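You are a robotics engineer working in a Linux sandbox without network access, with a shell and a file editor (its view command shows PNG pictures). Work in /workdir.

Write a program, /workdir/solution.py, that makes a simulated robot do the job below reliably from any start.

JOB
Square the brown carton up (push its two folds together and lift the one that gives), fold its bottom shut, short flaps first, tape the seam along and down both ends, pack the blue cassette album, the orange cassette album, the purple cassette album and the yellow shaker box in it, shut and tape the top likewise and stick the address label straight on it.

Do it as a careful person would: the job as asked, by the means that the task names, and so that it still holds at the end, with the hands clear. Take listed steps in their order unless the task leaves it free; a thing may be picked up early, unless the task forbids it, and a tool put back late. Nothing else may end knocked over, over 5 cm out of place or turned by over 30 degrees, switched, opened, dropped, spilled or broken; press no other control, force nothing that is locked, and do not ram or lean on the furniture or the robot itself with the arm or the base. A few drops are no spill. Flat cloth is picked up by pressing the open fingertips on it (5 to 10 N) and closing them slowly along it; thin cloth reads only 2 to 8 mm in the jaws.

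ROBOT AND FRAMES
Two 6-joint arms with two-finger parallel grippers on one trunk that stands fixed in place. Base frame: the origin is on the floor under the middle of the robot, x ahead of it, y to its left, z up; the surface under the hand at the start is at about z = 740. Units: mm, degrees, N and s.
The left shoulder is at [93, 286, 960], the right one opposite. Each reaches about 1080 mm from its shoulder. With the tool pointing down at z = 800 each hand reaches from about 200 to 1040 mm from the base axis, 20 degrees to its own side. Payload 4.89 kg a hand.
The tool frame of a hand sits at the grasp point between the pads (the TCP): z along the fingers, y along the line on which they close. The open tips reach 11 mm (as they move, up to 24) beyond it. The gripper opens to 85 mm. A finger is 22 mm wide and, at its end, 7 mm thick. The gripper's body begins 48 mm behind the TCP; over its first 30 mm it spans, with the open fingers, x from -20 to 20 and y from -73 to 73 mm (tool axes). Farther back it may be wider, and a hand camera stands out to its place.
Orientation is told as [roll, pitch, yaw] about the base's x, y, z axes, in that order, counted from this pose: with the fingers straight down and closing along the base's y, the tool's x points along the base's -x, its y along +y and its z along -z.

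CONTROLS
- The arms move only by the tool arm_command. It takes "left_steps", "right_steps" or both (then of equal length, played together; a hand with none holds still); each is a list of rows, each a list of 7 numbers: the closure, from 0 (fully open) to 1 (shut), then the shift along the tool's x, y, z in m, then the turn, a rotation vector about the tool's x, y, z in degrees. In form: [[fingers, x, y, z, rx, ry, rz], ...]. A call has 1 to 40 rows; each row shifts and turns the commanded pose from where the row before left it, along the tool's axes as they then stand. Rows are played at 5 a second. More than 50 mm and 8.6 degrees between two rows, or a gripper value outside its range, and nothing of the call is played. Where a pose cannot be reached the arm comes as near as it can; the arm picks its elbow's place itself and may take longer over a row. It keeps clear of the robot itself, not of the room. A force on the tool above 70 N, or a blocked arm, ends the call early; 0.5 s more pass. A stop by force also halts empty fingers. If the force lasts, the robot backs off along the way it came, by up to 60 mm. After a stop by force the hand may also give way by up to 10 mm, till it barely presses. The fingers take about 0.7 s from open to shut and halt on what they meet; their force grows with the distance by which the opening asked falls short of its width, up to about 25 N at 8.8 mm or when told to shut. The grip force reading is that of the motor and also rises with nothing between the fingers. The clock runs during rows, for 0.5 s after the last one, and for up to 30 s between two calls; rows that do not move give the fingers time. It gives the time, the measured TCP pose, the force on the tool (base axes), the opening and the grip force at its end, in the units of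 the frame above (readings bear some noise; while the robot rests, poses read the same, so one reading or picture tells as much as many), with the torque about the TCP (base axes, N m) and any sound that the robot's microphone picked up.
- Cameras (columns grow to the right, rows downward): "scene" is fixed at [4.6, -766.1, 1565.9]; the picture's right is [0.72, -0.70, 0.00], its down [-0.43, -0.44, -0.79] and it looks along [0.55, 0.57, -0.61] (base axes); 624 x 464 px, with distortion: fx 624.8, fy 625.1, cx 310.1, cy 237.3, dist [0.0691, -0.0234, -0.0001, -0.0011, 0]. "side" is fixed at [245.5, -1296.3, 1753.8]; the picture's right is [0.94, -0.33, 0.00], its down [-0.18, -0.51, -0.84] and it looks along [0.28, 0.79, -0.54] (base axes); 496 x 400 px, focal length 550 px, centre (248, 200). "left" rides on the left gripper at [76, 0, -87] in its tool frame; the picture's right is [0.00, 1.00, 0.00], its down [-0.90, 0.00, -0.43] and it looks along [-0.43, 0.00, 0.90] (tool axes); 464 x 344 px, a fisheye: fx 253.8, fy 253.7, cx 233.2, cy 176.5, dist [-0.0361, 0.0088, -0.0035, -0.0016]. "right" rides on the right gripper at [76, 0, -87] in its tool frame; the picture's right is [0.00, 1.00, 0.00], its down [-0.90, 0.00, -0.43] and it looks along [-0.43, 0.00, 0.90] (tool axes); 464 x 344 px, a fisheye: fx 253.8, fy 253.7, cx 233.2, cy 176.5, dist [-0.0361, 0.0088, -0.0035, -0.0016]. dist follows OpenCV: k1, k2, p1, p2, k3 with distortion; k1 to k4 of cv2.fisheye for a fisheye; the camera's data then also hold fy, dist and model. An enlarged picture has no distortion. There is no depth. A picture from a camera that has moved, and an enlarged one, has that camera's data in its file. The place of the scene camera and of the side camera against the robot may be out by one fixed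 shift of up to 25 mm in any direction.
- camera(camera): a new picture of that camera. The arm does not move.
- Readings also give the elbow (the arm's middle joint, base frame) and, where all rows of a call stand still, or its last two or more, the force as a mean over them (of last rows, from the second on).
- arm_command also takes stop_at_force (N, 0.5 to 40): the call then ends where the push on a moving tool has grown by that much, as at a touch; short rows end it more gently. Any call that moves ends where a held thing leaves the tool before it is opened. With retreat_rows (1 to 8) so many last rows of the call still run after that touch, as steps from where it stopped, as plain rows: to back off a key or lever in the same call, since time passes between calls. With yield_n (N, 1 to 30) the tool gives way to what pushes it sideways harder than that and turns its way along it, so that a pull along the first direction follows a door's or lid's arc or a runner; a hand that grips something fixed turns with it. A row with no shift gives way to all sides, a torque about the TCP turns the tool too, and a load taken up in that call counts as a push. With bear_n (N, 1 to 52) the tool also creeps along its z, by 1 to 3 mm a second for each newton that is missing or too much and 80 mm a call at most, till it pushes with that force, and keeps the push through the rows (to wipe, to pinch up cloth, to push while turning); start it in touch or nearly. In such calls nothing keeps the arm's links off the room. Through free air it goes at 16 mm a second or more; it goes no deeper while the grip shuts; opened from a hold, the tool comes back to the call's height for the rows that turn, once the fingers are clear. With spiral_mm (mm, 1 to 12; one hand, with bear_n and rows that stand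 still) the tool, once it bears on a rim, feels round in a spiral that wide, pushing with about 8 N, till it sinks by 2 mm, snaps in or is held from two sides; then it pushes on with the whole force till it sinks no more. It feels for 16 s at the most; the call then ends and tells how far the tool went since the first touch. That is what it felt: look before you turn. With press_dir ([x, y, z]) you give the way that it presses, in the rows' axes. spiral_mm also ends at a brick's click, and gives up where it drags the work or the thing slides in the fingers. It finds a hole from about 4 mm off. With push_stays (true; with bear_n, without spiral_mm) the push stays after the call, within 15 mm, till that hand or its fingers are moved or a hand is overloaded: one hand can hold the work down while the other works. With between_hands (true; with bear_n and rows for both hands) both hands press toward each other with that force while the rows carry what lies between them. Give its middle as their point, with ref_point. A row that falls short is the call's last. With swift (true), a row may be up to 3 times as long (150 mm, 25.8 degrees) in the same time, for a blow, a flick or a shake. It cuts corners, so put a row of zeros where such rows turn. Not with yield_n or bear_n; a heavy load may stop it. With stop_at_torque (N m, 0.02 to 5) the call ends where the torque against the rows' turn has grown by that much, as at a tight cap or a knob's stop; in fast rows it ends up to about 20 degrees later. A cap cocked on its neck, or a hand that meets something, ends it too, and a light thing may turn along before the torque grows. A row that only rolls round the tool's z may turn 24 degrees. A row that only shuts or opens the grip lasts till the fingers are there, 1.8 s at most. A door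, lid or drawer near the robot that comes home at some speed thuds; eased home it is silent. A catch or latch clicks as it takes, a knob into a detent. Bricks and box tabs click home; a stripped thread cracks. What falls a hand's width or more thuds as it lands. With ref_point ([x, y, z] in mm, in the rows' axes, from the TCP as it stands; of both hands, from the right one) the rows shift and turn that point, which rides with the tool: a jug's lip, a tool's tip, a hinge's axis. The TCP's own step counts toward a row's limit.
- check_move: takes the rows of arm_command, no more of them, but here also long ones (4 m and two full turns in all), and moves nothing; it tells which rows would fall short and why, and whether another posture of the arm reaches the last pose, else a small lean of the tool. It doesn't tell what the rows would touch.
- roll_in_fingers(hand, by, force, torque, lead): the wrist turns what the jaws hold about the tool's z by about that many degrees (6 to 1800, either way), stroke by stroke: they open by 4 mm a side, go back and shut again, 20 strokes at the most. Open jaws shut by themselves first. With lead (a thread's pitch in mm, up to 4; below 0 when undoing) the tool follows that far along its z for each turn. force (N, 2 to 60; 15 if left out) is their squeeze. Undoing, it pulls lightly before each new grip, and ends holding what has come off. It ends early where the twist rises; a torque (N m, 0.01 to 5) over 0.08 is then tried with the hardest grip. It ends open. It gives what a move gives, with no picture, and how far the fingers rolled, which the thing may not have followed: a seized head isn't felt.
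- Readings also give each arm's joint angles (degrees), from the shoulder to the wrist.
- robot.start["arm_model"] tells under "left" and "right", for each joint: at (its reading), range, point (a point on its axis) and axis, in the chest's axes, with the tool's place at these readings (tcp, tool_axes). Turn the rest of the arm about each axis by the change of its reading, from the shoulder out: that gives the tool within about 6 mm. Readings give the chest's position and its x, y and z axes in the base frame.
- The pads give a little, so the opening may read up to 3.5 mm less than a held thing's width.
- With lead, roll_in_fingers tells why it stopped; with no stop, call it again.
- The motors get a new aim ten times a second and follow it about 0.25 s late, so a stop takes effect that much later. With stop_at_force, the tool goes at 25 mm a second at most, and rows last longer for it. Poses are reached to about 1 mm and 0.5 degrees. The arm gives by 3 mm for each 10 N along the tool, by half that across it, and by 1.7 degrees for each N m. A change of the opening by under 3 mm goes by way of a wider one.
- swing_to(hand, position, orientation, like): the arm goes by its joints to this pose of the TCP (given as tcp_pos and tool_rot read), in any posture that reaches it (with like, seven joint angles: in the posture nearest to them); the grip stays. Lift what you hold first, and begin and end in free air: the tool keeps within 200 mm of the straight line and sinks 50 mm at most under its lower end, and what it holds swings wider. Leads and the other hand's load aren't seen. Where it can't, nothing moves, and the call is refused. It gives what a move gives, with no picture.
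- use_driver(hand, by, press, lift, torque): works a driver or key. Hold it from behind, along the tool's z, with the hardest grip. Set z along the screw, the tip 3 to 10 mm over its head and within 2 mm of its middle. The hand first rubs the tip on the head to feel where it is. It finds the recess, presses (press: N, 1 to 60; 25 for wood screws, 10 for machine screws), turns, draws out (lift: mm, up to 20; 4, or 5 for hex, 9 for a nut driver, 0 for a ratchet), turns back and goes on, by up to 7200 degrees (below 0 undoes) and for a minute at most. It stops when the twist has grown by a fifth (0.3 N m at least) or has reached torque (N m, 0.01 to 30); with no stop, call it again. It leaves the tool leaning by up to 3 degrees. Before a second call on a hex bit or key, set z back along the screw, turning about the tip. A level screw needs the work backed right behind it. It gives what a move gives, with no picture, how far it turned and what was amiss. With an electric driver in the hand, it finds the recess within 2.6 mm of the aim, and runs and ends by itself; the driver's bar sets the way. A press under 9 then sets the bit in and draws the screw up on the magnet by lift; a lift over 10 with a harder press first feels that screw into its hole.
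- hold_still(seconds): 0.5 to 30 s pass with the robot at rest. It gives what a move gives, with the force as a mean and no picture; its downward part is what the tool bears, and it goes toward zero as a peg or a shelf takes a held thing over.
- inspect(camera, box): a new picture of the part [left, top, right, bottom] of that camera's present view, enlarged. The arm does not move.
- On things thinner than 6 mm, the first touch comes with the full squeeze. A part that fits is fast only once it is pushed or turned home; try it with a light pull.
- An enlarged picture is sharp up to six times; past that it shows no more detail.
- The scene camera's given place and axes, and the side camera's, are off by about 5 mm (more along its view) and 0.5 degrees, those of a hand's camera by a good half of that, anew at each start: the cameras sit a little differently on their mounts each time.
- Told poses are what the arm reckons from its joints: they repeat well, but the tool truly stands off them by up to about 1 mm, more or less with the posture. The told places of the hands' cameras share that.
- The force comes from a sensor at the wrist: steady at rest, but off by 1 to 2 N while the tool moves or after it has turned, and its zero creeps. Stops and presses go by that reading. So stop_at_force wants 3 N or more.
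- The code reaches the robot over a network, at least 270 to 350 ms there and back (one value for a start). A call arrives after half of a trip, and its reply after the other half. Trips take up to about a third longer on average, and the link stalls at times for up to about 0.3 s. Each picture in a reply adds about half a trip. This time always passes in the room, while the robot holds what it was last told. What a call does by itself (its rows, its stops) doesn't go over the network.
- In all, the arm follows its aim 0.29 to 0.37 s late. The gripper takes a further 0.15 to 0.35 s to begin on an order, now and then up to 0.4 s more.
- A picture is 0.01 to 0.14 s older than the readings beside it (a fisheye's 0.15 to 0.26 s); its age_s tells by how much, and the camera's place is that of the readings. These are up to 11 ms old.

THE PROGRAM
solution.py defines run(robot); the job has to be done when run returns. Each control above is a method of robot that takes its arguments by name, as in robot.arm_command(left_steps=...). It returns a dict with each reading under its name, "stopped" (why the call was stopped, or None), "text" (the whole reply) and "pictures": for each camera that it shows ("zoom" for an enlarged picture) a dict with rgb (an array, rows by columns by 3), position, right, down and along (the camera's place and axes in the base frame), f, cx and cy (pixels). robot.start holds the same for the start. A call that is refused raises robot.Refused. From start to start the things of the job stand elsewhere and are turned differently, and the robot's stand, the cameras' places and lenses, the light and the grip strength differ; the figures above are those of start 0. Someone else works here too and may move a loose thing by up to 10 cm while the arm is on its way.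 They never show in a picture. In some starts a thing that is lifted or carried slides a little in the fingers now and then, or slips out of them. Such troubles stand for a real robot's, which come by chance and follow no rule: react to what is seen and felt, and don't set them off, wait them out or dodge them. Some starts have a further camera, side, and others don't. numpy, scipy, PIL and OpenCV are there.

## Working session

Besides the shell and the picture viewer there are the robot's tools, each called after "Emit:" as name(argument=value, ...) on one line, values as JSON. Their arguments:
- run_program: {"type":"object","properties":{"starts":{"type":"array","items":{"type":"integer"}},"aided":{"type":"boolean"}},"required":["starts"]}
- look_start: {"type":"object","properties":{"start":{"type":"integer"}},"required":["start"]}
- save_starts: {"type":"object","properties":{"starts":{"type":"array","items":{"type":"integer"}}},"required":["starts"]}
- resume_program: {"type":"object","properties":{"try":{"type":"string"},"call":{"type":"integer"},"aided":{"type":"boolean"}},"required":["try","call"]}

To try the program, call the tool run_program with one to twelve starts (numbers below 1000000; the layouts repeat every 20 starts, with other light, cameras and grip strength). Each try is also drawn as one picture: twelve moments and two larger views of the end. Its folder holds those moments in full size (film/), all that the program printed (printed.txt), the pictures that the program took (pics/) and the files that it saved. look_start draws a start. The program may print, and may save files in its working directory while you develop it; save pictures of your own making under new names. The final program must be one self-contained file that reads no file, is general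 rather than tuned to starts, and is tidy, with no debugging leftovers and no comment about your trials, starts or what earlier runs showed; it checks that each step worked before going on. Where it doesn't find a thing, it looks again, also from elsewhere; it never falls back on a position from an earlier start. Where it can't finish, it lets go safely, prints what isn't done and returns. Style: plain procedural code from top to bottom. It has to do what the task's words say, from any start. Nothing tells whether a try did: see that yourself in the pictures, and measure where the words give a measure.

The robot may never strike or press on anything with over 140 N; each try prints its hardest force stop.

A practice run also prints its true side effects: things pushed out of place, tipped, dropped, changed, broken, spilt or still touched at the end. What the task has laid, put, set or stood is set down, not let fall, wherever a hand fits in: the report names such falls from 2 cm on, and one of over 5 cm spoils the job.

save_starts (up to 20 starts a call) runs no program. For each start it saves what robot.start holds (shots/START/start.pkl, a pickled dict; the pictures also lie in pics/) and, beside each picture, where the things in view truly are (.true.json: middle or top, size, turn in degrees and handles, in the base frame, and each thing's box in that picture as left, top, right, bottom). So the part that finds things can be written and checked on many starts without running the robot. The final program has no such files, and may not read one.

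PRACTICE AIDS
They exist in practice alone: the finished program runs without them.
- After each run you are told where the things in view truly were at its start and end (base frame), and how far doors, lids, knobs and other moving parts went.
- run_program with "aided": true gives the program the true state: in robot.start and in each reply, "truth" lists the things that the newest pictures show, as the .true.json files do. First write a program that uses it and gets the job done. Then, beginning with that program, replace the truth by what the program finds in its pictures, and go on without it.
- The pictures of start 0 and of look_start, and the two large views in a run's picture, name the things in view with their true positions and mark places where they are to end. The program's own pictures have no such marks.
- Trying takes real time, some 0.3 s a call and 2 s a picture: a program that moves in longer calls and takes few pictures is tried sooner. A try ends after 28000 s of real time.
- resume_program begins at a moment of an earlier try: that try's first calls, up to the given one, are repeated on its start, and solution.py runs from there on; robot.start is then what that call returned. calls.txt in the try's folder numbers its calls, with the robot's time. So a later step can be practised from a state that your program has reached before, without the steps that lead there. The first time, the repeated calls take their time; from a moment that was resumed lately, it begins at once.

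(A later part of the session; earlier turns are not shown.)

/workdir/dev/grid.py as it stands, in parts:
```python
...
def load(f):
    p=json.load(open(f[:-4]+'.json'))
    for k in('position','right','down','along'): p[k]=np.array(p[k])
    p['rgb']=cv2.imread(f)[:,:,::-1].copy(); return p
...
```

```bash
cd /workdir; cat dev/fliplib.py dev/packlib.py; for r in 011 012 024; do echo "#### $r"; sed -n '/^def run/,$p' runs/${r}_start9/solution.py; done
```

```text
def flip2(C,t,C2,t2,zc=1020,sq=3.5):
    """C: centre of the walls"""
    def W(C,t,phi,roll,gap):
        w=np.cross(Z,t); Q=rot(w,-roll); out={}
        for h,s in(('left',-1),('right',1)):
            n=w*s; c,sn=np.cos(np.radians(phi)),np.sin(np.radians(phi))
            R=frame(-n*c-Z*sn,x=n*sn-Z*c)
            e=11*np.clip(phi/3,-1,1); edge=A(-e,0,11)
            out[h]=(C+Q@(n*(80.6+gap)+Z*(-25+e)-R@edge),Q@R,0)
        return out
    def mv(ws,**kw): return move(left=[w['left'] for w in ws],right=[w['right'] for w in ws],**kw)
    a=W(C,t,55,0,25)
    travel(**{h:[up(a[h],130),a[h]] for h in a}); st('pre')
    mv([W(C,t,55,0,-sq)],mm=8); st('sq')
    M=(C+C2)/2; M[2]=zc
    mv([W(C+Z*30,t,55,0,-sq)],mm=10); st('lift')
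    ks=[0,1,2,3,4,5,6]; path=np.array([C+Z*30,(C+Z*30)*.4+M*.6,M,M,M,(C2+Z*30)*.4+M*.6,C2+Z*30])
    def at(k): return W(A(*[np.interp(k,ks,path[:,i]) for i in range(3)]),unit(t+(t2-t)*k/6),np.interp(k,ks,[55,30,12,0,-12,-30,-50]),np.interp(k,ks,[0,12,45,90,135,168,180]),-sq)
    for k in range(6): mv([at(k+i/6) for i in range(1,7)],mm=30,deg=8.4); cam('side'); st(k+1)
    mv([W(C2,t2,-50,180,-sq)],mm=6); cam('side'); st('down')
    mv([W(C2,t2,-50,180,25)],mm=10); st('rel')
    a=W(C2,t2,-50,180,60); mv([{h:up(a[h],160) for h in a}]); cam('side'); st('up')
def pack(C,t,items):
    w=np.cross(Z,t)
    for name,tt,beta in(('blue cassette album',-84,15),('orange cassette album',84,-15),('purple cassette album',22,0),('yellow shaker box',-31,0)):
        c,yaw=items[name]; album='album' in name; c=A(c[0],c[1],744)
        # item frame: x long side, origin at the middle of its foot
        if album: Rg=lean(-X,25,X); pg=A(20,0,48)-Rg[:,2]*22.5; F=rot(Z,yaw); F2=np.column_stack([w,-t,Z]); wd=38; o=C+t*tt+w*10
        else: Rg=frame(-Z,x=X); pg=A(0,0,42+21); F=rot(Z,yaw-90); F2=np.column_stack([t,w,Z]); wd=52; o=C+t*tt
        q=(c+F@pg,F@Rg,1-(wd+22)/85)
        travel(left=[up(q,220),up(q,60),q]); grip('left',1); st('shut'); print(S['r']['left_opening'])
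        f0=force('left'); move(left=up(q,215)[:2]); print('weight',force('left')-f0)
        Q=rot(w,beta); piv=t*19*np.sign(beta); o=o+piv-Q@piv
        q=(o+Q@F2@pg,Q@F2@Rg); away=Q@Z
        travel(left=[(q[0]+away*215,q[1]),(q[0]+away*16,q[1])]); cam('left'); st('in')
        move(left=(q[0]-away*6,q[1]),mm=2.5,stop_at_force=3); st('touch'); cam('side')
        grip('left',1-(wd+7)/85); st('open')
        move(left=(q[0]+away*190,q[1])); cam('left'); tr(name)
#### 011
def run(robot):
    init(robot); S['grip']={'left':.3,'right':.3}
    T=S['T']; ya=np.radians(-88)
    e=A(np.cos(ya),np.sin(ya),0); n=np.cross(Z,e)
    cam('side')
    def pr_(a):
        print(a,pose('left')[0][1:],pose('right')[0][1:],force('left')[1:],force('right')[1:],T['brown carton left wall']['now'],T['brown carton back wall']['pivot'][1:],T['brown carton']['centre'][1:])
    p0,RR=S['cmd']['right']; l0,RL=S['cmd']['left']
    cl=l0-Z*16+e*11; cr=p0-Z*12-e*11
    def wp(a,d):
        w=np.interp(a,[0,45,90,140,170],[0,45,55,78,92]); b=np.radians(a-w); r=np.radians(w)
        sh=e*30*min(a,45)/45
        QL=rot(n,-np.clip((w-55),0,30)); QR=rot(n,np.clip((a-w-52),0,30))
        return ((cr+QR@(p0-cr)-e*d/2+sh+e*154*(np.cos(r)-1)+Z*154*(np.sin(r)-.035)+e*3.6*np.sin(r),QR@RR),(cl+QL@(l0-cl)+e*d/2+sh-e*3.6*np.sin(r)+e*230*(1-np.cos(b))+Z*230*np.sin(b),QL@RL))
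    def at(*ad):
        W=[wp(*x) for x in ad]; move(right=[w[0] for w in W],left=[w[1] for w in W],mm=10); pr_(ad[-1])
    at((2,20)); at((4,20),(7,18),(10,15),(15,12),(20,9),(30,7),(40,5),(45,5))
    for a in range(55,136,10): at((a-5,3),(a,3))
    cam('side')
    for i in range(3): note(robot.hold_still(seconds=10)); pr_('10s')
    for a in range(125,64,-10): at((a+5,3),(a,3))
    cam('side')
    move(right=(S['cmd']['right'][0]+e*40,None),left=(S['cmd']['left'][0]-e*40,None),mm=5); pr_('rel')
    note(robot.hold_still(seconds=10)); pr_('10s')
    cam('side');
#### 012
def run(robot):
    init(robot); S['grip']={'left':.3,'right':.3}
    T=S['T']; ya=np.radians(-88)
    e=A(np.cos(ya),np.sin(ya),0); n=np.cross(Z,e)
    c=A(564,106,742); a=np.radians(74); d=e*np.cos(a)+Z*np.sin(a); tt=np.radians(40)
    move(left=(cur('left')*A(1,1,0)+Z*980,None),right=(cur('right')*A(1,1,0)+Z*980,None))
    R1=frame(n*np.sin(tt)-d*np.cos(tt),x=-n)
    P={h:c+e*115*s+d*72-n*115 for h,s in(('left',-1),('right',1))}
    move(**{h:[(P[h]-R1[:,2]*190,R1,.5),(P[h],R1)] for h in P}); cam('side'); st('at')
    move(**{h:[(P[h],R1,1)] for h in P}); st('shut')
    def W(C,Q,tw):
        # C: centre, Q: rotation of lying frame, tw: opening angle
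        a=np.radians(tw); d=-Y*np.cos(a)+Z*np.sin(a)
        R=frame(X*np.sin(tt)-d*np.cos(tt),x=-X)
        return {h:[(C+Q@(-Y*115*s-5*d-X*115),Q@R)] for h,s in(('left',-1),('right',1))}
    move(**W(A(560,70,860),np.eye(3),90),mm=15,deg=4); st('sq')
    for k in (30,60,90): move(**W(A(560,70,910),rot(Y,k),90),mm=20,deg=5); st(k)
    cam('side')
    for k in (120,140,155,140,120,100,90): move(**W(A(560,70,910),rot(Y,90),k),mm=20,deg=5); st(k); print(S['r']['left_torque'],S['r']['right_torque'])
    move(**W(A(560,70,868),rot(Y,90),90),mm=10); st('down')
    move(**{h:[(None,None,.6)] for h in P}); st('open')
    move(**{h:[(cur(h)+Z*80,None)] for h in P}); cam('side'); st('up'); tr('inside')
    note(robot.hold_still(seconds=20)); st('20s')
#### 024
def run(robot):
    init(robot); global st; st0=st; st=lambda tag:None
    def W(C,t,g):
        return {h:[(C+t*115*s,frame(-Z,y=t),g)] for h,s in(('left',1),('right',-1))}
    move(**W(A(558,67,1060),Y,.6)); move(**W(A(558,67,985),Y,.6)); move(**W(A(558,67,985),Y,1))
    move(**W(A(558,67,1010),Y,1))
    for k in (15,30,45,62): move(**W(A(558,67,1010)+A(2,-47,0)*k/62,rot(Z,k)@Y,1))
    t=rot(Z,62)@Y
    move(**W(A(560,20,985),t,1),mm=10)
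    move(**W(A(560,20,985),t,.6)); move(**W(A(560,20,1060),t,.6))
    C,t=carton_truth(t); st0('down')
    close_flaps(C,t); st0('closed')
    C,t=carton_truth(t); C[2]=917; w=np.cross(Z,t)
    pick_gun(A(440,-400,773),-5)
    travel(right=[gunpose(C-t*150+Z*60,t,95,grasp_in_gun(42,46,0))],mm=30,deg=7); G=G_truth()
    move(right=gunpose(C-t*145-Z*50,t,95,G))
    at=taper(C,t,G,force('right'))
    at((-127,-50,95)); at((-121,-50,95)); at((-121,-30,95)); at((-122,-8,95))
    at((-122,2,95),(-120,7,95),(-116,9,95)); at((-40,9,95),mm=10)
    RS=lean(-w,45,-w); side=lambda lift: on_flap(C-w*78.8-Z*3,-w,90,24,RS,(A(0,0,11),OPEN(1)[1]),0,lift)
    travel(left=[(cur('left')+Z*30+t*60,None),(side(60)[0]-w*60+t*80,RS),side(15)]); move(left=side(-3),mm=5); st0('side')
    at((20,9,85),(70,9,62),(116,8,40),mm=10); cam('left')
    def pics(): zoomat('side',C+t*125,70)
    at((122,7,38),(125,3,38),(124,-5,38)); pics()
    at((124,-30,38)); at((124,-60,38)); pics()
    for th in(46,54,60,66):
        at((124,-60,th)); pics()
    st0('')
```

```bash
cd /workdir; for r in 010 038 040; do echo "#### $r"; sed -n '/^def run/,$p' runs/${r}_start9/solution.py; done; echo '### 041'; sed -n '/^def view/,$p' runs/041_start3/solution.py; cat dev/fake.py dev/kin.py dev/lay.py dev/grid.py mk.sh /tmp/f.py /tmp/g.py
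```

```text
#### 010
def run(robot):
    init(robot); S['grip']={'left':.3,'right':.3}
    T=S['T']; ya=np.radians(-88)
    e=A(np.cos(ya),np.sin(ya),0); n=np.cross(Z,e)
    cam('side')
    def pr_(a):
        print(a,pose('left')[0][1:],pose('right')[0][1:],force('left')[1:],force('right')[1:],T['brown carton left wall']['now'],T['brown carton back wall']['pivot'][1:],T['brown carton']['centre'][1:])
    p0=S['cmd']['right'][0]; l0=S['cmd']['left'][0]; RL=S['cmd']['left'][1]
    corner=l0-Z*19+e*9
    def wp(a,d):
        r=np.radians(min(a,90)); b=np.radians(max(a-90,0)); sh=e*154*(1-np.cos(r))*.6
        Q=rot(n,-np.clip((a-40)*.7,0,30)); 
        return ((p0-e*d/2+sh+e*154*(np.cos(r)-1)+Z*154*(np.sin(r)-.035)+e*3.6*np.sin(r),None),(corner+Q@(l0-corner)+e*d/2+sh-e*3.6*np.sin(r)+e*230*(1-np.cos(b))+Z*230*np.sin(b),Q@RL))
    def at(*ad):
        W=[wp(*x) for x in ad]; move(right=[w[0] for w in W],left=[w[1] for w in W],mm=10); pr_(ad[-1])
    at((2,20)); at((4,20),(7,18),(10,15),(15,12),(20,9),(30,7),(40,5),(50,4),(60,3),(70,3),(80,3),(90,2))
    for top in (110,120,130,140):
        at(*[(a,2) for a in range(95,top+1,5)])
        if top==130: cam('side')
        at(*[(a,2) for a in range(top-5,89,-5)])
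        (pr,_),(pl,_)=wp(90,2)
        go('right',pr+e*60,mm=10); pr_('rel')
        note(robot.hold_still(seconds=10)); pr_('10s')
        if T['brown carton left wall']['now']>88: break
        go('right',pr,mm=10)
    cam('side');
#### 038
def run(robot):
    init(robot)
    L=A(469,-247,819); a=dirv(-5); b=np.cross(Z,a); H=L-a*19; Q=rot(b,50); n=Q@Z; d=Q@a
    z=Q@rot(Z,70)@a; R=frame(z,y=n)
    def P(ang,o): return (H+rot(b,ang)@(-a*38)+d*12-b*14-z*24+n*o/2,R,1-o/85)
    travel(right=(A(440,-400,1050),R0,.72))
    travel(left=campose(L-a*30+Z*10,-Z*.3-Y,270,X)+(0,))
    q=P(0,36); travel(right=[(q[0]-a*25+Z*130,R,q[2]),(q[0]-a*25+Z*40,R)],mm=20); go('right',q[0]-a*20,mm=8); lab('pre'); print(S['r']['right_joint angles']); f0=force('right')
    for ang in(0,10,30,50):
        move(right=P(ang,36),mm=3); lab(ang)
        if np.linalg.norm(force('right')-f0)>7: return
    move(right=[P(50,o) for o in(32,28,24,20,16,12,8,4,0,0,0)]); lab('shut'); p=cur('right')
    for k in(5,15,40,80):
        go('right',p-d*k,mm=3); lab(k)
        if np.linalg.norm(force('right')-f0)>9: return
#### 040
def run(robot):
    init(robot)
    C=A(553,26,840); t=dirv(154); w=np.cross(Z,t); L=C+w*38
    def lab(tag,c='left'):
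        pic=cam(c); zoomat(c,L+Z*15,110,pic); l=S['T'].get('address label',{}); d=A(*l.get('centre',C))-C
        print(tag,'F',force('right'),force('left'),A(d@t,d@w,d[2]),l.get('yaw'),l.get('tilt'),l.get('foot_top_z'))
    a=-t; b=-w; Q=rot(b,45); n=Q@Z; d=Q@a; z=Q@rot(Z,70)@a; R=frame(z,y=n)
    def P(a3,a2,o=0,lift=0): return (L+a*57+Z*(1+lift)-rot(b,a3)@a*38-rot(b,a2)@a*38-d*26-b*14-z*24+n*o/2,R,1-o/85)
    go('right',cur('right')+Z*60); go('right',A(560,-275,990))
    travel(left=[(cur('left')+Y*150+Z*60,None),campose(L+Z*15,-Z*.8+w+t*.4,270,-t)+(0,)])
    travel(right=[(A(570,-110,990),R),P(53,51,0,30)],mm=25); lab('over')
    move(right=P(53,51),mm=6); lab('touch')
    move(right=[P(30,40),P(15,30),P(0,18)],mm=5); lab('laid')
    go('right',cur('right')+t*5,mm=2); lab('shift')
    RL=lean(-t-w,30,-t); tip=lambda s,lift: on_flap(L+t*s-Z*1.8,t,90,0,RL,SHUT,1,lift)
    travel(left=[tip(-38,60),tip(-38,20)],mm=25); move(left=tip(-38,-3),mm=4); lab('press','right')
    move(right=[(P(0,18,o)[0]+t*5,R,1-o/85) for o in(4,8,12,16,16,16)]); lab('open','right')
    go('right',cur('right')-d*30-n*3,mm=3); lab('out','right')
    go('right',cur('right')-z*90+Z*50,mm=15); lab('away','right')
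    move(left=[tip(-38,10),tip(0,10),tip(0,-3)],mm=5); lab('mid','right')
    move(left=[tip(0,12),tip(38,12),tip(38,-3)],mm=5); lab('tab','right')
    travel(left=[tip(38,60),campose(C,-Z,270,-t)+(0,)]); lab('end')
### 041
def view(T,d,dist,yaw):
    d=unit(d); r=dirv(yaw+90); r=unit(r-d*(r@d)); a=rot(r,-12)@d
    return campose(T-d*dist+a*100,a,100,r)+(0,)
def run(robot):
    init(robot); out=[]
    def shot(tag,**W):
        travel(**W); S['robot'].hold_still(seconds=.5)
        for h in W:
            p=cam(h); out.append((tag,h,p,pose(h),S['r'].get('truth')))
    shot('s',left=view(A(560,260,760),-Z,520,0),right=view(A(560,-260,760),-Z,520,0))
    T=S['T']; b=T.get('brown carton',{'centre':[600,100,742],'yaw':-90}); e=dirv(b['yaw']); c=A(*b['centre'])+77*e
    TL,TR=A(c[0]+30,c[1]+260,760),A(c[0]+30,c[1]-260,760)
    shot('c1',left=view(TL,-Z,340,75),right=view(TR,-Z,340,-75))
    shot('c2',left=view(TL,-Z-.55*Y,340,20),right=view(TR,-Z+.55*Y,340,-20))
    shot('c3',left=view(TL+X*60,-Z+.45*X,340,-20),right=view(TR+X*60,-Z+.45*X,340,20))
    shot('c4',left=view(TL,-Z,340,-85),right=view(TR,-Z,340,85))
    shot('fold',left=view(c-e*200,-Z,340,0),right=view(c+e*200,-Z,340,0))
    o=A(*T.get('orange cassette album',{'centre':[650,400,780]})['centre']); l=A(*T.get('address label',{'centre':[500,-250,819]})['centre'])
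    shot('near',left=view(o,-Z+X*max(0,o[0]-720)/400,280,0),right=view(l,-Z,200,0))
    shot('gun',right=view(l+A(60,-150,-35),-Z,330,0))
    pickle.dump((out,T),open('data.pkl','wb'))
"""offline stand-in: kinematics and clearance only"""
import sys; sys.path.insert(0,'/workdir/dev')
import numpy as np, kin, pickle, inspect
from kin import fk,ik,caps,M,Rot,R2rpy,A,Z
def segs(C,names=None):
    n=names or list(C); return n,np.array([C[k][0] for k in n]),np.array([C[k][1] for k in n]),np.array([C[k][2] for k in n])
def clr(S1,S2):
    n1,a,b,r1=S1; n2,c,d,r2=S2; P=a[:,None]+(b-a)[:,None]*np.linspace(0,1,10)[None,:,None]
    D=P[:,:,None]-c; e=d-c; t=np.clip((D*e).sum(-1)/((e*e).sum(-1)+1e-9),0,1)
    g=np.linalg.norm(D-t[...,None]*e,axis=-1).min(1)-r1[:,None]-r2; i,j=np.unravel_index(g.argmin(),g.shape); return round(g[i,j]),n1[i],n2[j]
ARM=['base','upper','elbow','fore','w1','w2','w3']; HAND=['palm','fing','cam','box']
class Fake:
    class Refused(Exception): pass
    def __init__(s,q=None,boxes=()):
        s.q={h:np.array((q or {}).get(h,M[h]['at']),float) for h in M}; s.cmd={h:fk(h,s.q[h])[:2] for h in M}; s.g={h:0 for h in M}; s.t=0; s.log={}; s.boxes=list(boxes); s.calls=0
        s.start=s.reply()
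    def reply(s):
        r={'clock':s.t,'stopped':None,'text':'','pictures':{},'truth':[],'arm_model':M}
        for h in M: r|={h+'_tcp_pos':list(s.cmd[h][0]),h+'_tool_rot':list(R2rpy(s.cmd[h][1])),h+'_force':[0,0,0],h+'_torque':[0,0,0],h+'_opening':85.3*(1-s.g[h]),h+'_grasp_force':0,h+'_joint angles':list(s.q[h])}
        return r
    def flag(s,kind,val,info=''):
        fr=[f for f in inspect.stack(0)[2:] if f.function not in('arm_command','move','go','travel','grip','<module>','at','play','glide','touch')][0]
        k=(fr.function,fr.lineno,kind)
        if k not in s.log or val<s.log[k][0]: s.log[k]=(val,info)
    def arm_command(s,left_steps=None,right_steps=None,**kw):
        W={h:w for h,w in(('left',left_steps),('right',right_steps)) if w}; n=len(next(iter(W.values()))); s.t+=n*.2+.9; s.calls+=1
        for i in range(n):
            for h,w in W.items():
                r=np.array(w[i]); assert np.linalg.norm(r[1:4])<=.05 and np.linalg.norm(r[4:])<=8.6 and 0<=r[0]<=1,r
                p,R=s.cmd[h]; s.cmd[h]=(p+R@r[1:4]*1000,R@Rot.from_rotvec(np.radians(r[4:])).as_matrix()); s.g[h]=r[0]
                q,ok=ik(h,*s.cmd[h],s.q[h]); rg=np.array(M[h]['range']); m=np.minimum(q-rg[:,0],rg[:,1]-q); m[2]=99; m[3]=min(q[3]-12,rg[3,1]-q[3])
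                if not ok: s.flag(h+' unreachable',-1,s.cmd[h][0].round()); continue
                if m.min()<0: s.flag(h+' joint %d'%(m.argmin()+1),round(m.min()),s.cmd[h][0].round())
                if np.abs(q-s.q[h]).max()>30: s.flag(h+' jump',-round(np.abs(q-s.q[h]).max()),q.round())
                s.q[h]=q
            if i%2 and i<n-1: continue
            C={h:caps(h,s.q[h]) for h in M}
            c=clr(segs(C['left'],ARM),segs(C['right'],ARM))
            if c[0]<48: s.flag('arms',c[0],c[1:])
            c=clr(segs(C['left']),segs(C['right']))
            if c[0]<8: s.flag('hands',c[0],c[1:])
            for h in W:
                c=min(clr(segs(C[h],['base','upper']),segs(C[h],['w1','w2','w3','palm','cam'])),clr(segs(C[h],['fore']),segs(C[h],['w3','palm','cam','fing'])))
                if c[0]<25: s.flag(h+' self',c[0],c[1:])
                nm,a,b,r=segs(C[h],['fore','w1','w2','w3','palm','cam','box']); P=a[:,None]+(b-a)[:,None]*np.linspace(0,1,8)[None,:,None]
                for name,cen,Rb,half in s.boxes+[('table',A(1100,0,700),np.eye(3),A(800,2000,40))]:
                    g=np.linalg.norm(np.maximum(np.abs((P-cen)@Rb)-half,0),axis=-1).min(1)-r
                    if g.min()<8: s.flag(h+' hits '+name,round(g.min()),nm[g.argmin()])
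        return s.reply()
    def hold_still(s,seconds): s.t+=seconds; return s.reply()
    def camera(s,camera): r=s.reply(); r['pictures']={camera:None}; return r
    def report(s):
        for k,v in s.log.items(): print('  FLAG',*k,*v)
        print('  time %.0f calls %d'%(s.t,s.calls))
import sys; sys.path.insert(0,'/workdir/dev')
from lib0 import *
M=pickle.load(open('/workdir/shots/0/start.pkl','rb'))['arm_model']
def rodr(a,t):
    K=np.array([[0,-a[2],a[1]],[a[2],0,-a[0]],[-a[1],a[0],0]]); return np.eye(3)+np.sin(t)*K+(1-np.cos(t))*K@K
def fk(h,q):
    m=M[h]; R=np.eye(3); t=A(0,0,960); P=[];AX=[]
    for i in range(7):
        a=A(*m['axis'][i]); p=A(*m['point'][i]); P.append(R@p+t); AX.append(R@a)
        if i==2: continue
        Q=rodr(unit(a),np.radians(q[i]-m['at'][i])); t=t+R@(p-Q@p); R=R@Q
    return R@A(*m['tcp'])+t,R@np.array(m['tool_axes']).T,np.array(P),np.array(AX)
def ik(h,p,R,q):
    q=np.array(q,float)
    for it in range(40):
        pp,RR,P,AX=fk(h,q); e=np.r_[(p-pp)/300,Rot.from_matrix(R@RR.T).as_rotvec()]
        if np.linalg.norm(e)<1e-3: return q,True
        J=np.vstack([np.cross(AX,pp-P).T/300,AX.T]); d=J.T@np.linalg.solve(J@J.T+1e-4*np.eye(6),e)
        q+=np.degrees(d*min(1,.3/np.abs(d).max()))
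    return q,False
def track(h,q,wps):
    out=[]; p0,Ra=fk(h,q)[:2]
    for p,R in wps:
        n=nrows((p0,Ra),(p,R),40,10); rv=Rot.from_matrix(Ra.T@R).as_rotvec(); ok=True
        for i in range(1,n+1):
            q,o=ik(h,p0+(p-p0)*i/n,Ra@Rot.from_rotvec(rv*i/n).as_matrix(),q); ok&=o
            rg=np.array(M[h]['range']); ok&=bool(np.all(q>=rg[:,0]-1e-6) and np.all(q<=rg[:,1]+1e-6))
        out.append((q,ok)); p0,Ra=p,R
    return out
def caps(h,q):
    p,R,P,AX=fk(h,q); z=R[:,2]; x=R[:,0]; y=R[:,1]; s=1 if h=='left' else -1; a=AX[1]*s
    W=p-242*z; W1=P[5]; F=P[4]
    return dict(base=(P[0]-150*Z,P[0]+20*Z,65),upper=(P[1],P[3]-131*a,58),elbow=(P[3]-150*a,P[3],60),fore=(P[3],F,42),w1=(F+20*a,W1,42),w2=(W1-unit(W-W1)*20,W,42),w3=(W-20*z,p-140*z,40),
      palm=(p-70*z-55*y,p-70*z+55*y,22),fing=(p-40*z,p+10*z,16),cam=(p-101*z+82*x,p-120*z+35*x,18),box=(p-102*z-38*x,p-102*z,24))
def segd(a,b,c,d):
    s=np.linspace(0,1,12)[:,None]; P=a+(b-a)*s; t=np.clip((P-c)@(d-c)/((d-c)@(d-c)+1e-9),0,1)[:,None]
    return np.linalg.norm(P-c-(d-c)*t,axis=1).min()
def clear(C1,C2,skip=()):
    return min((round(segd(*C1[i][:2],*C2[j][:2])-C1[i][2]-C2[j][2]),i,j) for i in C1 for j in C2)
def selfclear(C):
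    return min(clear({k:C[k] for k in('base','upper')},{k:C[k] for k in('w1','w2','w3','palm','cam')}),clear({'fore':C['fore']},{k:C[k] for k in('w3','palm','cam','fing')}))
HOME={h:A(*M[h]['at']) for h in M}
import sys,glob; sys.path.insert(0,'/workdir/dev')
from lib0 import *
def truth(s):
    T={}
    for f in glob.glob(f'/workdir/shots/{s}/pics/*.true.json'):
        for t in json.load(open(f))['things']: T[t['name']]=t
    return T
def dirv(a): return A(np.cos(np.radians(a)),np.sin(np.radians(a)),0)
def rect(c,yaw,sz):
    u=dirv(yaw); v=np.cross(Z,u); return np.array([A(*c)+u*sz[0]/2*a+v*sz[1]/2*b for a,b in((1,1),(1,-1),(-1,-1),(-1,1))])[:,:2]
def layout(s):
    T=truth(s); i=T['brown carton inside']; e=dirv(i['yaw']); n=np.cross(Z,e); c=A(*i['top'])+42*n+77*e
    o=T['orange cassette album']; ot=A(*o['centre'])-34*np.cross(Z,dirv(o['yaw']))
    l=T.get('address label'); 
    pt=None
    if l: u=dirv(l['yaw']); pt=rect(A(*l['centre'])+72*u+85*np.cross(Z,u),l['yaw'],(280,340))
    return dict(c=c,yaw=i['yaw'],ot=rect(ot,o['yaw'],(170,330)),pt=pt,T=T)
import sys,json,numpy as np,cv2
sys.path.insert(0,'/workdir/dev')
from lib0 import *
def load(f):
    p=json.load(open(f[:-4]+'.json'))
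    for k in('position','right','down','along'): p[k]=np.array(p[k])
    p['rgb']=cv2.imread(f)[:,:,::-1].copy(); return p
def ortho(pic,o,u,v,ur,vr,s=2,step=20):
    us=np.arange(ur[0],ur[1],1/s); vs=np.arange(vr[1],vr[0],-1/s)
    U,V=np.meshgrid(us,vs); P=o+U[...,None]*u+V[...,None]*v
    q=project(pic,P.reshape(-1,3)).reshape(*U.shape,2).astype(np.float32)
    im=cv2.remap(pic['rgb'],q[...,0],q[...,1],cv2.INTER_LINEAR)
    if step:
        ov=im.copy()
        for a in range(int(np.ceil(ur[0]/step))*step,int(ur[1]),step):
            x=int((a-ur[0])*s); cv2.line(ov,(x,0),(x,im.shape[0]),(0,255,255),1)
        for a in range(int(np.ceil(vr[0]/step))*step,int(vr[1]),step):
            y=int((vr[1]-a)*s); cv2.line(ov,(0,y),(im.shape[1],y),(0,255,255),1)
        im=cv2.addWeighted(im,.78,ov,.22,0)
        for a in range(int(np.ceil(ur[0]/step))*step,int(ur[1]),step): cv2.putText(im,str(a),(int((a-ur[0])*s),10),0,.33,(255,255,0))
        for a in range(int(np.ceil(vr[0]/step))*step,int(vr[1]),step): cv2.putText(im,str(a),(0,int((vr[1]-a)*s)),0,.33,(255,255,0))
    return im
def save(f,im): cv2.imwrite(f,im[:,:,::-1])
def gam(im,g=.55): return (255*(im/255.)**g).astype(np.uint8)
#!/bin/bash
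# usage: mk.sh files... ; stdin appended
cd /workdir; cat "$@" - > solution.py; python3 -c "import ast;ast.parse(open('solution.py').read())"
import sys,warnings; warnings.simplefilter('ignore'); sys.path[:0]=['/workdir/dev','/workdir']
import solution as s, fake, io, contextlib
from solution import *
for C in (A(562,17,914),):
    s.carton_truth=lambda t,C=C:(C.copy(),t); s.G_truth=lambda:grasp_in_gun(42,46,0); s.zoomat=lambda *a:0
    r=fake.Fake()
    with contextlib.redirect_stdout(io.StringIO()): s.run(r)
    print(C); r.report()
import sys; sys.path.insert(0,'/workdir/dev')
from lay import *
def gap(poly,c,e,n,s,ns):
    if poly is None: return 999
    for d in range(0,300):
        if any(cv2.pointPolygonTest(poly.astype(np.float32),tuple(map(float,(c+e*s*(193+d)+n*k)[:2])),False)>=0 for k in ns): return d
    return 300
im=np.full((4*300,5*330,3),255,np.uint8)
for s in range(20):
    L=layout(s); c=L['c']; e=dirv(L['yaw']); n=np.cross(Z,e)
    print(s,'fingers',gap(L['ot'],c,e,n,-1,(-43,0,43)),gap(L['pt'],c,e,n,1,(-43,0,43)),'whole',gap(L['ot'],c,e,n,-1,range(-127,128,10)),gap(L['pt'],c,e,n,1,range(-127,128,10)))
    def draw(P,col): cv2.polylines(im,[np.int32(np.c_[(s%5)*330+165-P[:,1]/4,(s//5)*300+330-P[:,0]/4])],True,col)
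    draw(rect(c,L['yaw'],(386,254)),(0,100,200)); draw(L['ot'],(0,150,0)); draw(L['pt'],(100,100,100))
    for k,t in L['T'].items():
        if 'carton' not in k or 'leaf' in k:
            if 'size' in t and 'tray' not in k: draw(rect(t['centre'],t['yaw'],t['size']),(200,0,0))
    cv2.putText(im,str(s),((s%5)*330+5,(s//5)*300+50),0,.6,(0,0,0))
cv2.imwrite('/tmp/m.png',im)
```

```bash
cd /workdir; head -40 runs/011_start9/calls.txt | cut -c1-200; for r in 003 004 005 006 007 008 009; do echo "#### $r"; sed -n '/^def run/,$p' runs/${r}_start9/solution.py | head -14 | cut -c1-220; done
```

```text
1 4.3 s arm_command
2 6.0 s arm_command
3 7.3 s arm_command
4 8.7 s arm_command
5 9.9 s arm_command
6 13.1 s arm_command
7 13.5 s camera
8 14.8 s arm_command
9 16.6 s arm_command
10 17.0 s camera
11 18.6 s arm_command
12 22.6 s arm_command
13 24.4 s arm_command
14 26.2 s arm_command
15 28.1 s arm_command
16 29.9 s arm_command
17 31.9 s arm_command
18 33.7 s arm_command
19 35.5 s arm_command
20 37.3 s arm_command
21 39.1 s arm_command
22 39.5 s camera
23 50.5 s hold_still
24 61.3 s hold_still
25 72.3 s hold_still
26 74.1 s arm_command
27 75.9 s arm_command
28 77.7 s arm_command
29 79.5 s arm_command
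30 81.4 s arm_command
31 83.2 s arm_command
32 85.0 s arm_command
33 85.4 s camera
34 88.3 s arm_command
35 99.1 s hold_still
36 99.5 s camera
#### 003
def run(robot):
    init(robot)
    r=go('right',A(560,-380,1020),R0); print(r['text']); print(r.keys(), r['pictures'].keys())
    head=A(672,-440,790)
    p,R=campose(head,-Z,190,Y); go('right',p,R); state(); zoomat('right',head,55)
    p,R=campose(head,A(-.1,-.7,-.7),210,X); swing('right',p+60*Z,R); go('right',p,R); state(); zoomat('right',head-15*Z,60)
    go('right',p+100*Z)
    p,R=campose(head,A(-.7,-.2,-.7),210,-Y); swing('right',p+80*Z,R); go('right',p,R); state(); zoomat('right',head-15*Z,60)
    go('right',p+100*Z)
    c=A(535,-391,790)
    p,R=campose(c,-Z,330,X); swing('right',p,R); state(); zoomat('right',c,130)
    c=A(480,-249,790)
    p,R=campose(c,A(0,.9,-.35),330,-X); swing('right',p+100*Z,R); go('right',p,R); state(); zoomat('right',c,90)
    go('right',p+100*Z)
#### 004
def run(robot):
    init(robot)
    T=S['T']; c=A(*T['brown carton']['centre']); ya=np.radians(T['brown carton']['yaw']); c[2]=740
    e=A(np.cos(ya),np.sin(ya),0); n=np.cross(Z,e)
    RL=frame(rot(n,-25)@-Z,x=-e); RR=frame(-Z,x=e)
    print(RL[:,2],e)
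    pl=c-e*(117+11+10)+Z*26; pr=c+e*(273+11+12)+Z*21
    move(left=(pl+Z*150,RL,.3),right=(pr+Z*150,RR,.3)); state()
    move(left=(pl+Z*10,RL),right=(pr+Z*10,RR)); state()
    go('left',pl-Z*10,stop_at_force=4); state(); print(S['r']['text'][:300]); go('left',pose('left')[0]+2*Z); state()
    go('right',pr-Z*10,stop_at_force=4); state(); go('right',pose('right')[0]+2*Z); state()
    cam('scene'); cam('left'); cam('right')
    go('left',pose('left')[0]+e*6); state(); tr('carton inside')
    go('right',pose('right')[0]-e*30,stop_at_force=6); state(); angles(); tr('carton inside')
#### 005
def run(robot):
    init(robot)
    T=S['T']; c=A(*T['brown carton']['centre']); ya=np.radians(T['brown carton']['yaw']); c[2]=740
    e=A(np.cos(ya),np.sin(ya),0); n=np.cross(Z,e)
    go('left',A(560,350,950),R0,g=1)
    p,R=campose(A(550,350,1060),Y,600,-X); swing('right',p,R); pic=cam('right'); zoomat('right',A(530,350,1080),80,pic); zoomat('right',A(530,350,1010),40,pic)
    go('left',R=rot(Z,-90)@R0); zoomat('right',A(560,350,1010),40,pic);zoomat('right',A(560,350,960),20,pic)
    grip('left',0); zoomat('right',A(560,350,1010),40,pic)
    go('left',R=rot(Z,90)@R0,g=.3);zoomat('right',A(560,350,1010),40,pic)
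    go('left',R=R0)
    RL=frame(-Z,x=-e); RR=frame(-Z,x=e)
    pl=c-e*(117+11+8)+Z*19; pr=c+e*(273+11+8)+Z*19
    swing('right',pr+Z*200,RR)
    move(left=(pl+Z*150,RL,.3),right=(pr+Z*150,RR,.3)); state()
#### 006
def run(robot):
    init(robot)
    T=S['T']; c=A(*T['brown carton']['centre']); ya=np.radians(T['brown carton']['yaw']); c[2]=740
    e=A(np.cos(ya),np.sin(ya),0); n=np.cross(Z,e)
    RL=frame(-Z,x=-e); RR=frame(-Z,x=e)
    pl=c-e*(117+11+8-20)+Z*20.5; pr=c+e*(273+11+8+20)+Z*20.5
    move(left=(c+e*70+Z*150,RL,.3),right=(pr+Z*250+e*80,RR,.3))
    go('left',c+e*70+Z*36); go('left',c+e*70+Z*20,stop_at_force=6); state()
    go('left',S['cmd']['left'][0]+e*20); state(); tr('inside'); go('left',S['cmd']['left'][0]+Z*30)
    move(left=[(pl+Z*40,RL),(pl,RL)],right=[(pr+Z*100,RR),(pr,RR)]); state()
    cam('side')
    go('left',pl+e*8)
    go('right',pose('right')[0]-e*30,stop_at_force=6); state(); tr('carton inside')
    p0=pose('right')[0]
#### 007
def run(robot):
    init(robot)
    T=S['T']; c=A(*T['brown carton']['centre']); ya=np.radians(T['brown carton']['yaw']); c[2]=740
    e=A(np.cos(ya),np.sin(ya),0); n=np.cross(Z,e)
    RL=frame(-Z,x=-e); RR=frame(-Z,x=e)
    pl=c-e*(117+11+8-20)+Z*20.5; pr=c+e*(273+11+8+20)+Z*20.5
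    move(left=(c+e*70+Z*150,RL,.3),right=(pr+Z*250+e*80,RR,.3))
    go('left',c+e*70+Z*36); go('left',c+e*70+Z*29); state()
    go('left',S['cmd']['left'][0]+e*20); state(); tr('inside'); go('left',S['cmd']['left'][0]+Z*30)
    move(left=[(pl+Z*40,RL),(pl,RL)],right=[(pr+Z*100,RR),(pr,RR)]); state()
    cam('side')
    go('left',pl+e*8)
    def pr_(a):
        print(a,pose('right')[0],force('left'),force('right'),T['brown carton back wall']['now'],T['brown carton back wall']['pivot'],T['brown carton']['centre'])
#### 008
def run(robot):
    init(robot); S['grip']={'left':.3,'right':.3}
    T=S['T']; ya=np.radians(-88)
    e=A(np.cos(ya),np.sin(ya),0); n=np.cross(Z,e)
    zoomat('right',A(574,-133,749),50); zoomat('left',A(558,250,745),50)
    cam('side')
    def pr_(a):
        print(a,pose('left')[0][1:],pose('right')[0][1:],force('left')[1:],force('right')[1:],T['brown carton back wall']['now'],T['brown carton back wall']['pivot'][1:],T['brown carton']['centre'][1:])
    p0=S['cmd']['right'][0]; l0=S['cmd']['left'][0]
    for lift,ll in [(0,0),(3,0),(0,20)]:
        for d in [8,16,24,32,40,44]:
            move(right=(p0-e*d/2+Z*lift*(d>8),None),left=(l0+e*d/2+Z*ll*(d>8),None)); pr_((lift,ll,d))
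            if np.linalg.norm(force('right'))>58: break
        move(right=(p0,None),left=(l0,None))
#### 009
def run(robot):
    init(robot); S['grip']={'left':.3,'right':.3}
    T=S['T']; ya=np.radians(-88)
    e=A(np.cos(ya),np.sin(ya),0); n=np.cross(Z,e)
    cam('side')
    def pr_(a):
        print(a,pose('left')[0][1:],pose('right')[0][1:],force('left')[1:],force('right')[1:],T['brown carton back wall']['now'],T['brown carton back wall']['pivot'][1:],T['brown carton']['centre'][1:])
    p0=S['cmd']['right'][0]; l0=S['cmd']['left'][0]; RL=S['cmd']['left'][1]
    corner=l0-Z*20+e*11
    def at(a,d):
        r=np.radians(a); sh=e*154*(1-np.cos(r))*.6
        Q=rot(n,-max(0,a-62)); 
        move(right=(p0-e*d/2+sh+e*154*(np.cos(r)-1)+Z*154*(np.sin(r)-.035)+e*3.6*np.sin(r),None),left=(corner+Q@(l0-corner)+e*d/2+sh+Z*(22*np.sin(np.radians(max(0,a-62))))-e*3.6*np.sin(r),Q@RL)); pr_((a,d))
    for a,d in [(2,20),(4,20),(7,18),(10,15),(15,12),(20,9),(30,7),(40,5),(50,4),(60,3),(70,3),(80,3),(90,2),(85,2),(80,2),(70,2),(90,2),(100,2),(95,2),(90,0),(85,0),(80,0)]:
```

```bash
cd /workdir; sed -n '/^def run/,$p' runs/007_start9/solution.py; cat mont.py; ls runs/041_start3/pics; python3 mont.py /tmp/m.png 4 1 runs/041_start3/pics/*.png; python3 - <<'E'
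import pickle
out,T=pickle.load(open('runs/041_start3/data.pkl','rb'))
for k,v in T.items(): print(k,{a:b for a,b in v.items() if a not in('name','moves','shut_open')})
print({k:v for k,v in out[0][2].items() if k!='rgb'})
E
```

```text
def run(robot):
    init(robot)
    T=S['T']; c=A(*T['brown carton']['centre']); ya=np.radians(T['brown carton']['yaw']); c[2]=740
    e=A(np.cos(ya),np.sin(ya),0); n=np.cross(Z,e)
    RL=frame(-Z,x=-e); RR=frame(-Z,x=e)
    pl=c-e*(117+11+8-20)+Z*20.5; pr=c+e*(273+11+8+20)+Z*20.5
    move(left=(c+e*70+Z*150,RL,.3),right=(pr+Z*250+e*80,RR,.3))
    go('left',c+e*70+Z*36); go('left',c+e*70+Z*29); state()
    go('left',S['cmd']['left'][0]+e*20); state(); tr('inside'); go('left',S['cmd']['left'][0]+Z*30)
    move(left=[(pl+Z*40,RL),(pl,RL)],right=[(pr+Z*100,RR),(pr,RR)]); state()
    cam('side')
    go('left',pl+e*8)
    def pr_(a):
        print(a,pose('right')[0],force('left'),force('right'),T['brown carton back wall']['now'],T['brown carton back wall']['pivot'],T['brown carton']['centre'])
    go('right',pose('right')[0]-e*30,stop_at_force=4); state(); tr('carton inside')
    for i in range(6):
        go('right',S['cmd']['right'][0]-e*1.5); pr_('push')
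    p0=S['cmd']['right'][0]
    for a in [4,7,10,15,20,30,40,50,60,55,50,40]:
        r=np.radians(a)
        go('right',p0+e*155*(np.cos(r)-1)+Z*155*(np.sin(r)-.035)); pr_(a)
        if a in(10,40): cam('side')
        if np.linalg.norm(force('right'))>35: break
    cam('side');
import sys
from PIL import Image, ImageDraw
def mont(files,out,cols,scale=1.0,label=True):
    ims=[Image.open(f).convert('RGB') for f in files]
    w=int(max(i.width for i in ims)*scale);h=int(max(i.height for i in ims)*scale)
    rows=(len(ims)+cols-1)//cols
    M=Image.new('RGB',(w*cols,h*rows))
    for k,(i,f) in enumerate(zip(ims,files)):
        s=min(w/i.width,h/i.height)
        i=i.resize((int(i.width*s),int(i.height*s)),Image.LANCZOS)
        if label: ImageDraw.Draw(i).text((2,2),'/'.join(f.split('/')[-3:]),fill=(255,255,0))
        M.paste(i,((k%cols)*w,(k//cols)*h))
    M.save(out)
if __name__=='__main__':
    mont(sys.argv[4:],sys.argv[1],int(sys.argv[2]),float(sys.argv[3]))
000_left.json
000_left.png
000_right.json
000_right.png
000_scene.json
000_scene.png
000_side.json
000_side.png
003_left.json
003_left.png
004_right.json
004_right.png
008_left.json
008_left.png
009_right.json
009_right.png
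013_left.json
013_left.png
014_right.json
014_right.png
017_left.json
017_left.png
018_right.json
018_right.png
022_left.json
022_left.png
024_right.json
024_right.png
028_left.json
028_left.png
029_right.json
029_right.png
032_left.json
032_left.png
033_right.json
033_right.png
037_right.json
037_right.png
brown carton {'centre': [678.0, 125.0, 742.0], 'size': [230.0, 96.0, 4.0], 'yaw': -92.0, 'tilt': 0, 'foot_top_z': [740.0, 743.0]}
blue cassette album {'centre': [730.0, 383.0, 780.0], 'size': [112.0, 38.0, 72.0], 'yaw': -7.0, 'tilt': 0, 'foot_top_z': [744.0, 816.0]}
brown carton inside {'top': [636.0, 127.0, 821.0], 'size': [218.0, 143.0], 'yaw': -92.0}
orange cassette album {'centre': [736.0, 457.0, 780.0], 'size': [112.0, 38.0, 72.0], 'yaw': -5.0, 'tilt': 0, 'foot_top_z': [744.0, 816.0]}
purple cassette album {'centre': [742.0, 531.0, 780.0], 'size': [112.0, 38.0, 72.0], 'yaw': -3.0, 'tilt': 0, 'foot_top_z': [744.0, 816.0]}
yellow shaker box {'centre': [733.0, 305.0, 778.0], 'size': [52.0, 52.0, 68.0], 'yaw': -1.0, 'tilt': 0, 'foot_top_z': [744.0, 812.0]}
address label {'centre': [616.0, -229.0, 819.0], 'size': [76.0, 114.0, 0.0], 'yaw': -89.0, 'tilt': 0, 'foot_top_z': [818.0, 820.0]}
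brown carton back bottom flap {'centre': [584.0, -26.0, 751.0], 'handles': [[551.0, -62.0, 751.0]], 'axis': [-0.04, -1.0, 0.0], 'pivot': [623.0, -27.0, 751.0], 'now': 0.0}
brown carton back wall {'centre': [671.0, -29.0, 751.0], 'axis': [-1.0, 0.04, 0.0], 'pivot': [666.0, -144.0, 749.0], 'now': 178.0}
label feeder {'centre': [642.0, -228.0, 781.0], 'size': [120.0, 118.0, 75.0], 'yaw': -89.0, 'tilt': 0, 'foot_top_z': [744.0, 819.0]}
brown carton back top flap {'centre': [759.0, -33.0, 751.0], 'handles': [[790.0, -34.0, 751.0]], 'axis': [0.04, 1.0, 0.0], 'pivot': [719.0, -31.0, 751.0], 'now': 0.0}
order tray {'centre': [733.0, 423.0, 746.0], 'size': [170.0, 330.0, 12.0], 'yaw': -5.0, 'tilt': 0, 'foot_top_z': [740.0, 752.0]}
brown carton front bottom flap {'centre': [590.0, 129.0, 742.0], 'handles': [[561.0, 168.0, 742.0]], 'axis': [0.04, 1.0, 0.0], 'pivot': [630.0, 127.0, 742.0], 'now': 0.0}
brown carton left bottom flap {'centre': [596.0, 166.0, 748.0], 'handles': [[564.0, 143.0, 749.0]], 'axis': [-0.04, -1.0, 0.03], 'pivot': [635.0, 165.0, 748.0], 'now': 0.0}
brown carton left wall {'centre': [679.0, 163.0, 748.0], 'axis': [-1.0, 0.04, 0.0], 'pivot': [676.0, 86.0, 749.0], 'now': 2.0}
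brown carton front top flap {'centre': [765.0, 122.0, 742.0], 'handles': [[796.0, 120.0, 742.0]], 'axis': [-0.04, -1.0, 0.0], 'pivot': [726.0, 123.0, 742.0], 'now': 0.0}
red tape gun {'centre': [698.0, -365.0, 773.0], 'size': [307.0, 125.0, 58.0], 'yaw': 1.0, 'tilt': 0, 'foot_top_z': [744.0, 802.0], 'handles': [[605.0, -384.0, 773.0]]}
packing tray {'centre': [703.0, -299.0, 744.0], 'size': [280.0, 340.0, 8.0], 'yaw': -89.0, 'tilt': 0, 'foot_top_z': [740.0, 748.0]}
brown carton left top flap {'centre': [763.0, 160.0, 748.0], 'handles': [[794.0, 158.0, 748.0]], 'axis': [0.04, 1.0, -0.03], 'pivot': [724.0, 161.0, 748.0], 'now': 0.0}
purple patch plug {'centre': [938.0, -479.0, 751.0], 'size': [14.0, 14.0, 72.0], 'yaw': -90.0, 'tilt': 90, 'foot_top_z': [744.0, 758.0]}
red patch plug {'centre': [938.0, 619.0, 751.0], 'size': [14.0, 14.0, 72.0], 'yaw': -90.0, 'tilt': 90, 'foot_top_z': [744.0, 758.0]}
brown carton right top flap {'centre': [753.0, -70.0, 744.0], 'handles': [[784.0, -72.0, 744.0]], 'axis': [-0.04, -1.0, 0.03], 'pivot': [714.0, -69.0, 744.0], 'now': -0.0}
brown carton right wall {'centre': [670.0, -67.0, 744.0], 'axis': [-1.0, 0.04, 0.0], 'pivot': [673.0, 11.0, 743.0], 'now': 2.0}
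brown carton right bottom flap {'centre': [586.0, -63.0, 744.0], 'handles': [[556.0, -37.0, 744.0]], 'axis': [0.04, 1.0, -0.03], 'pivot': [626.0, -65.0, 744.0], 'now': -0.0}
green patch plug {'centre': [938.0, 701.0, 751.0], 'size': [14.0, 14.0, 72.0], 'yaw': -90.0, 'tilt': 90, 'foot_top_z': [744.0, 758.0]}
{'position': array([ 559.4,  259.5, 1279.9]), 'right': array([ 6.e-04,  1.e+00, -8.e-04]), 'down': array([ 9.781e-01, -4.000e-04,  2.082e-01]), 'along': array([ 2.082e-01, -9.000e-04, -9.781e-01]), 'f': 253.8, 'cx': 233.2, 'cy': 176.5, 'fy': 253.7, 'dist': array([-0.0361,  0.0088, -0.0035, -0.0016]), 'model': 'fisheye', 'age_s': 0.237}
```

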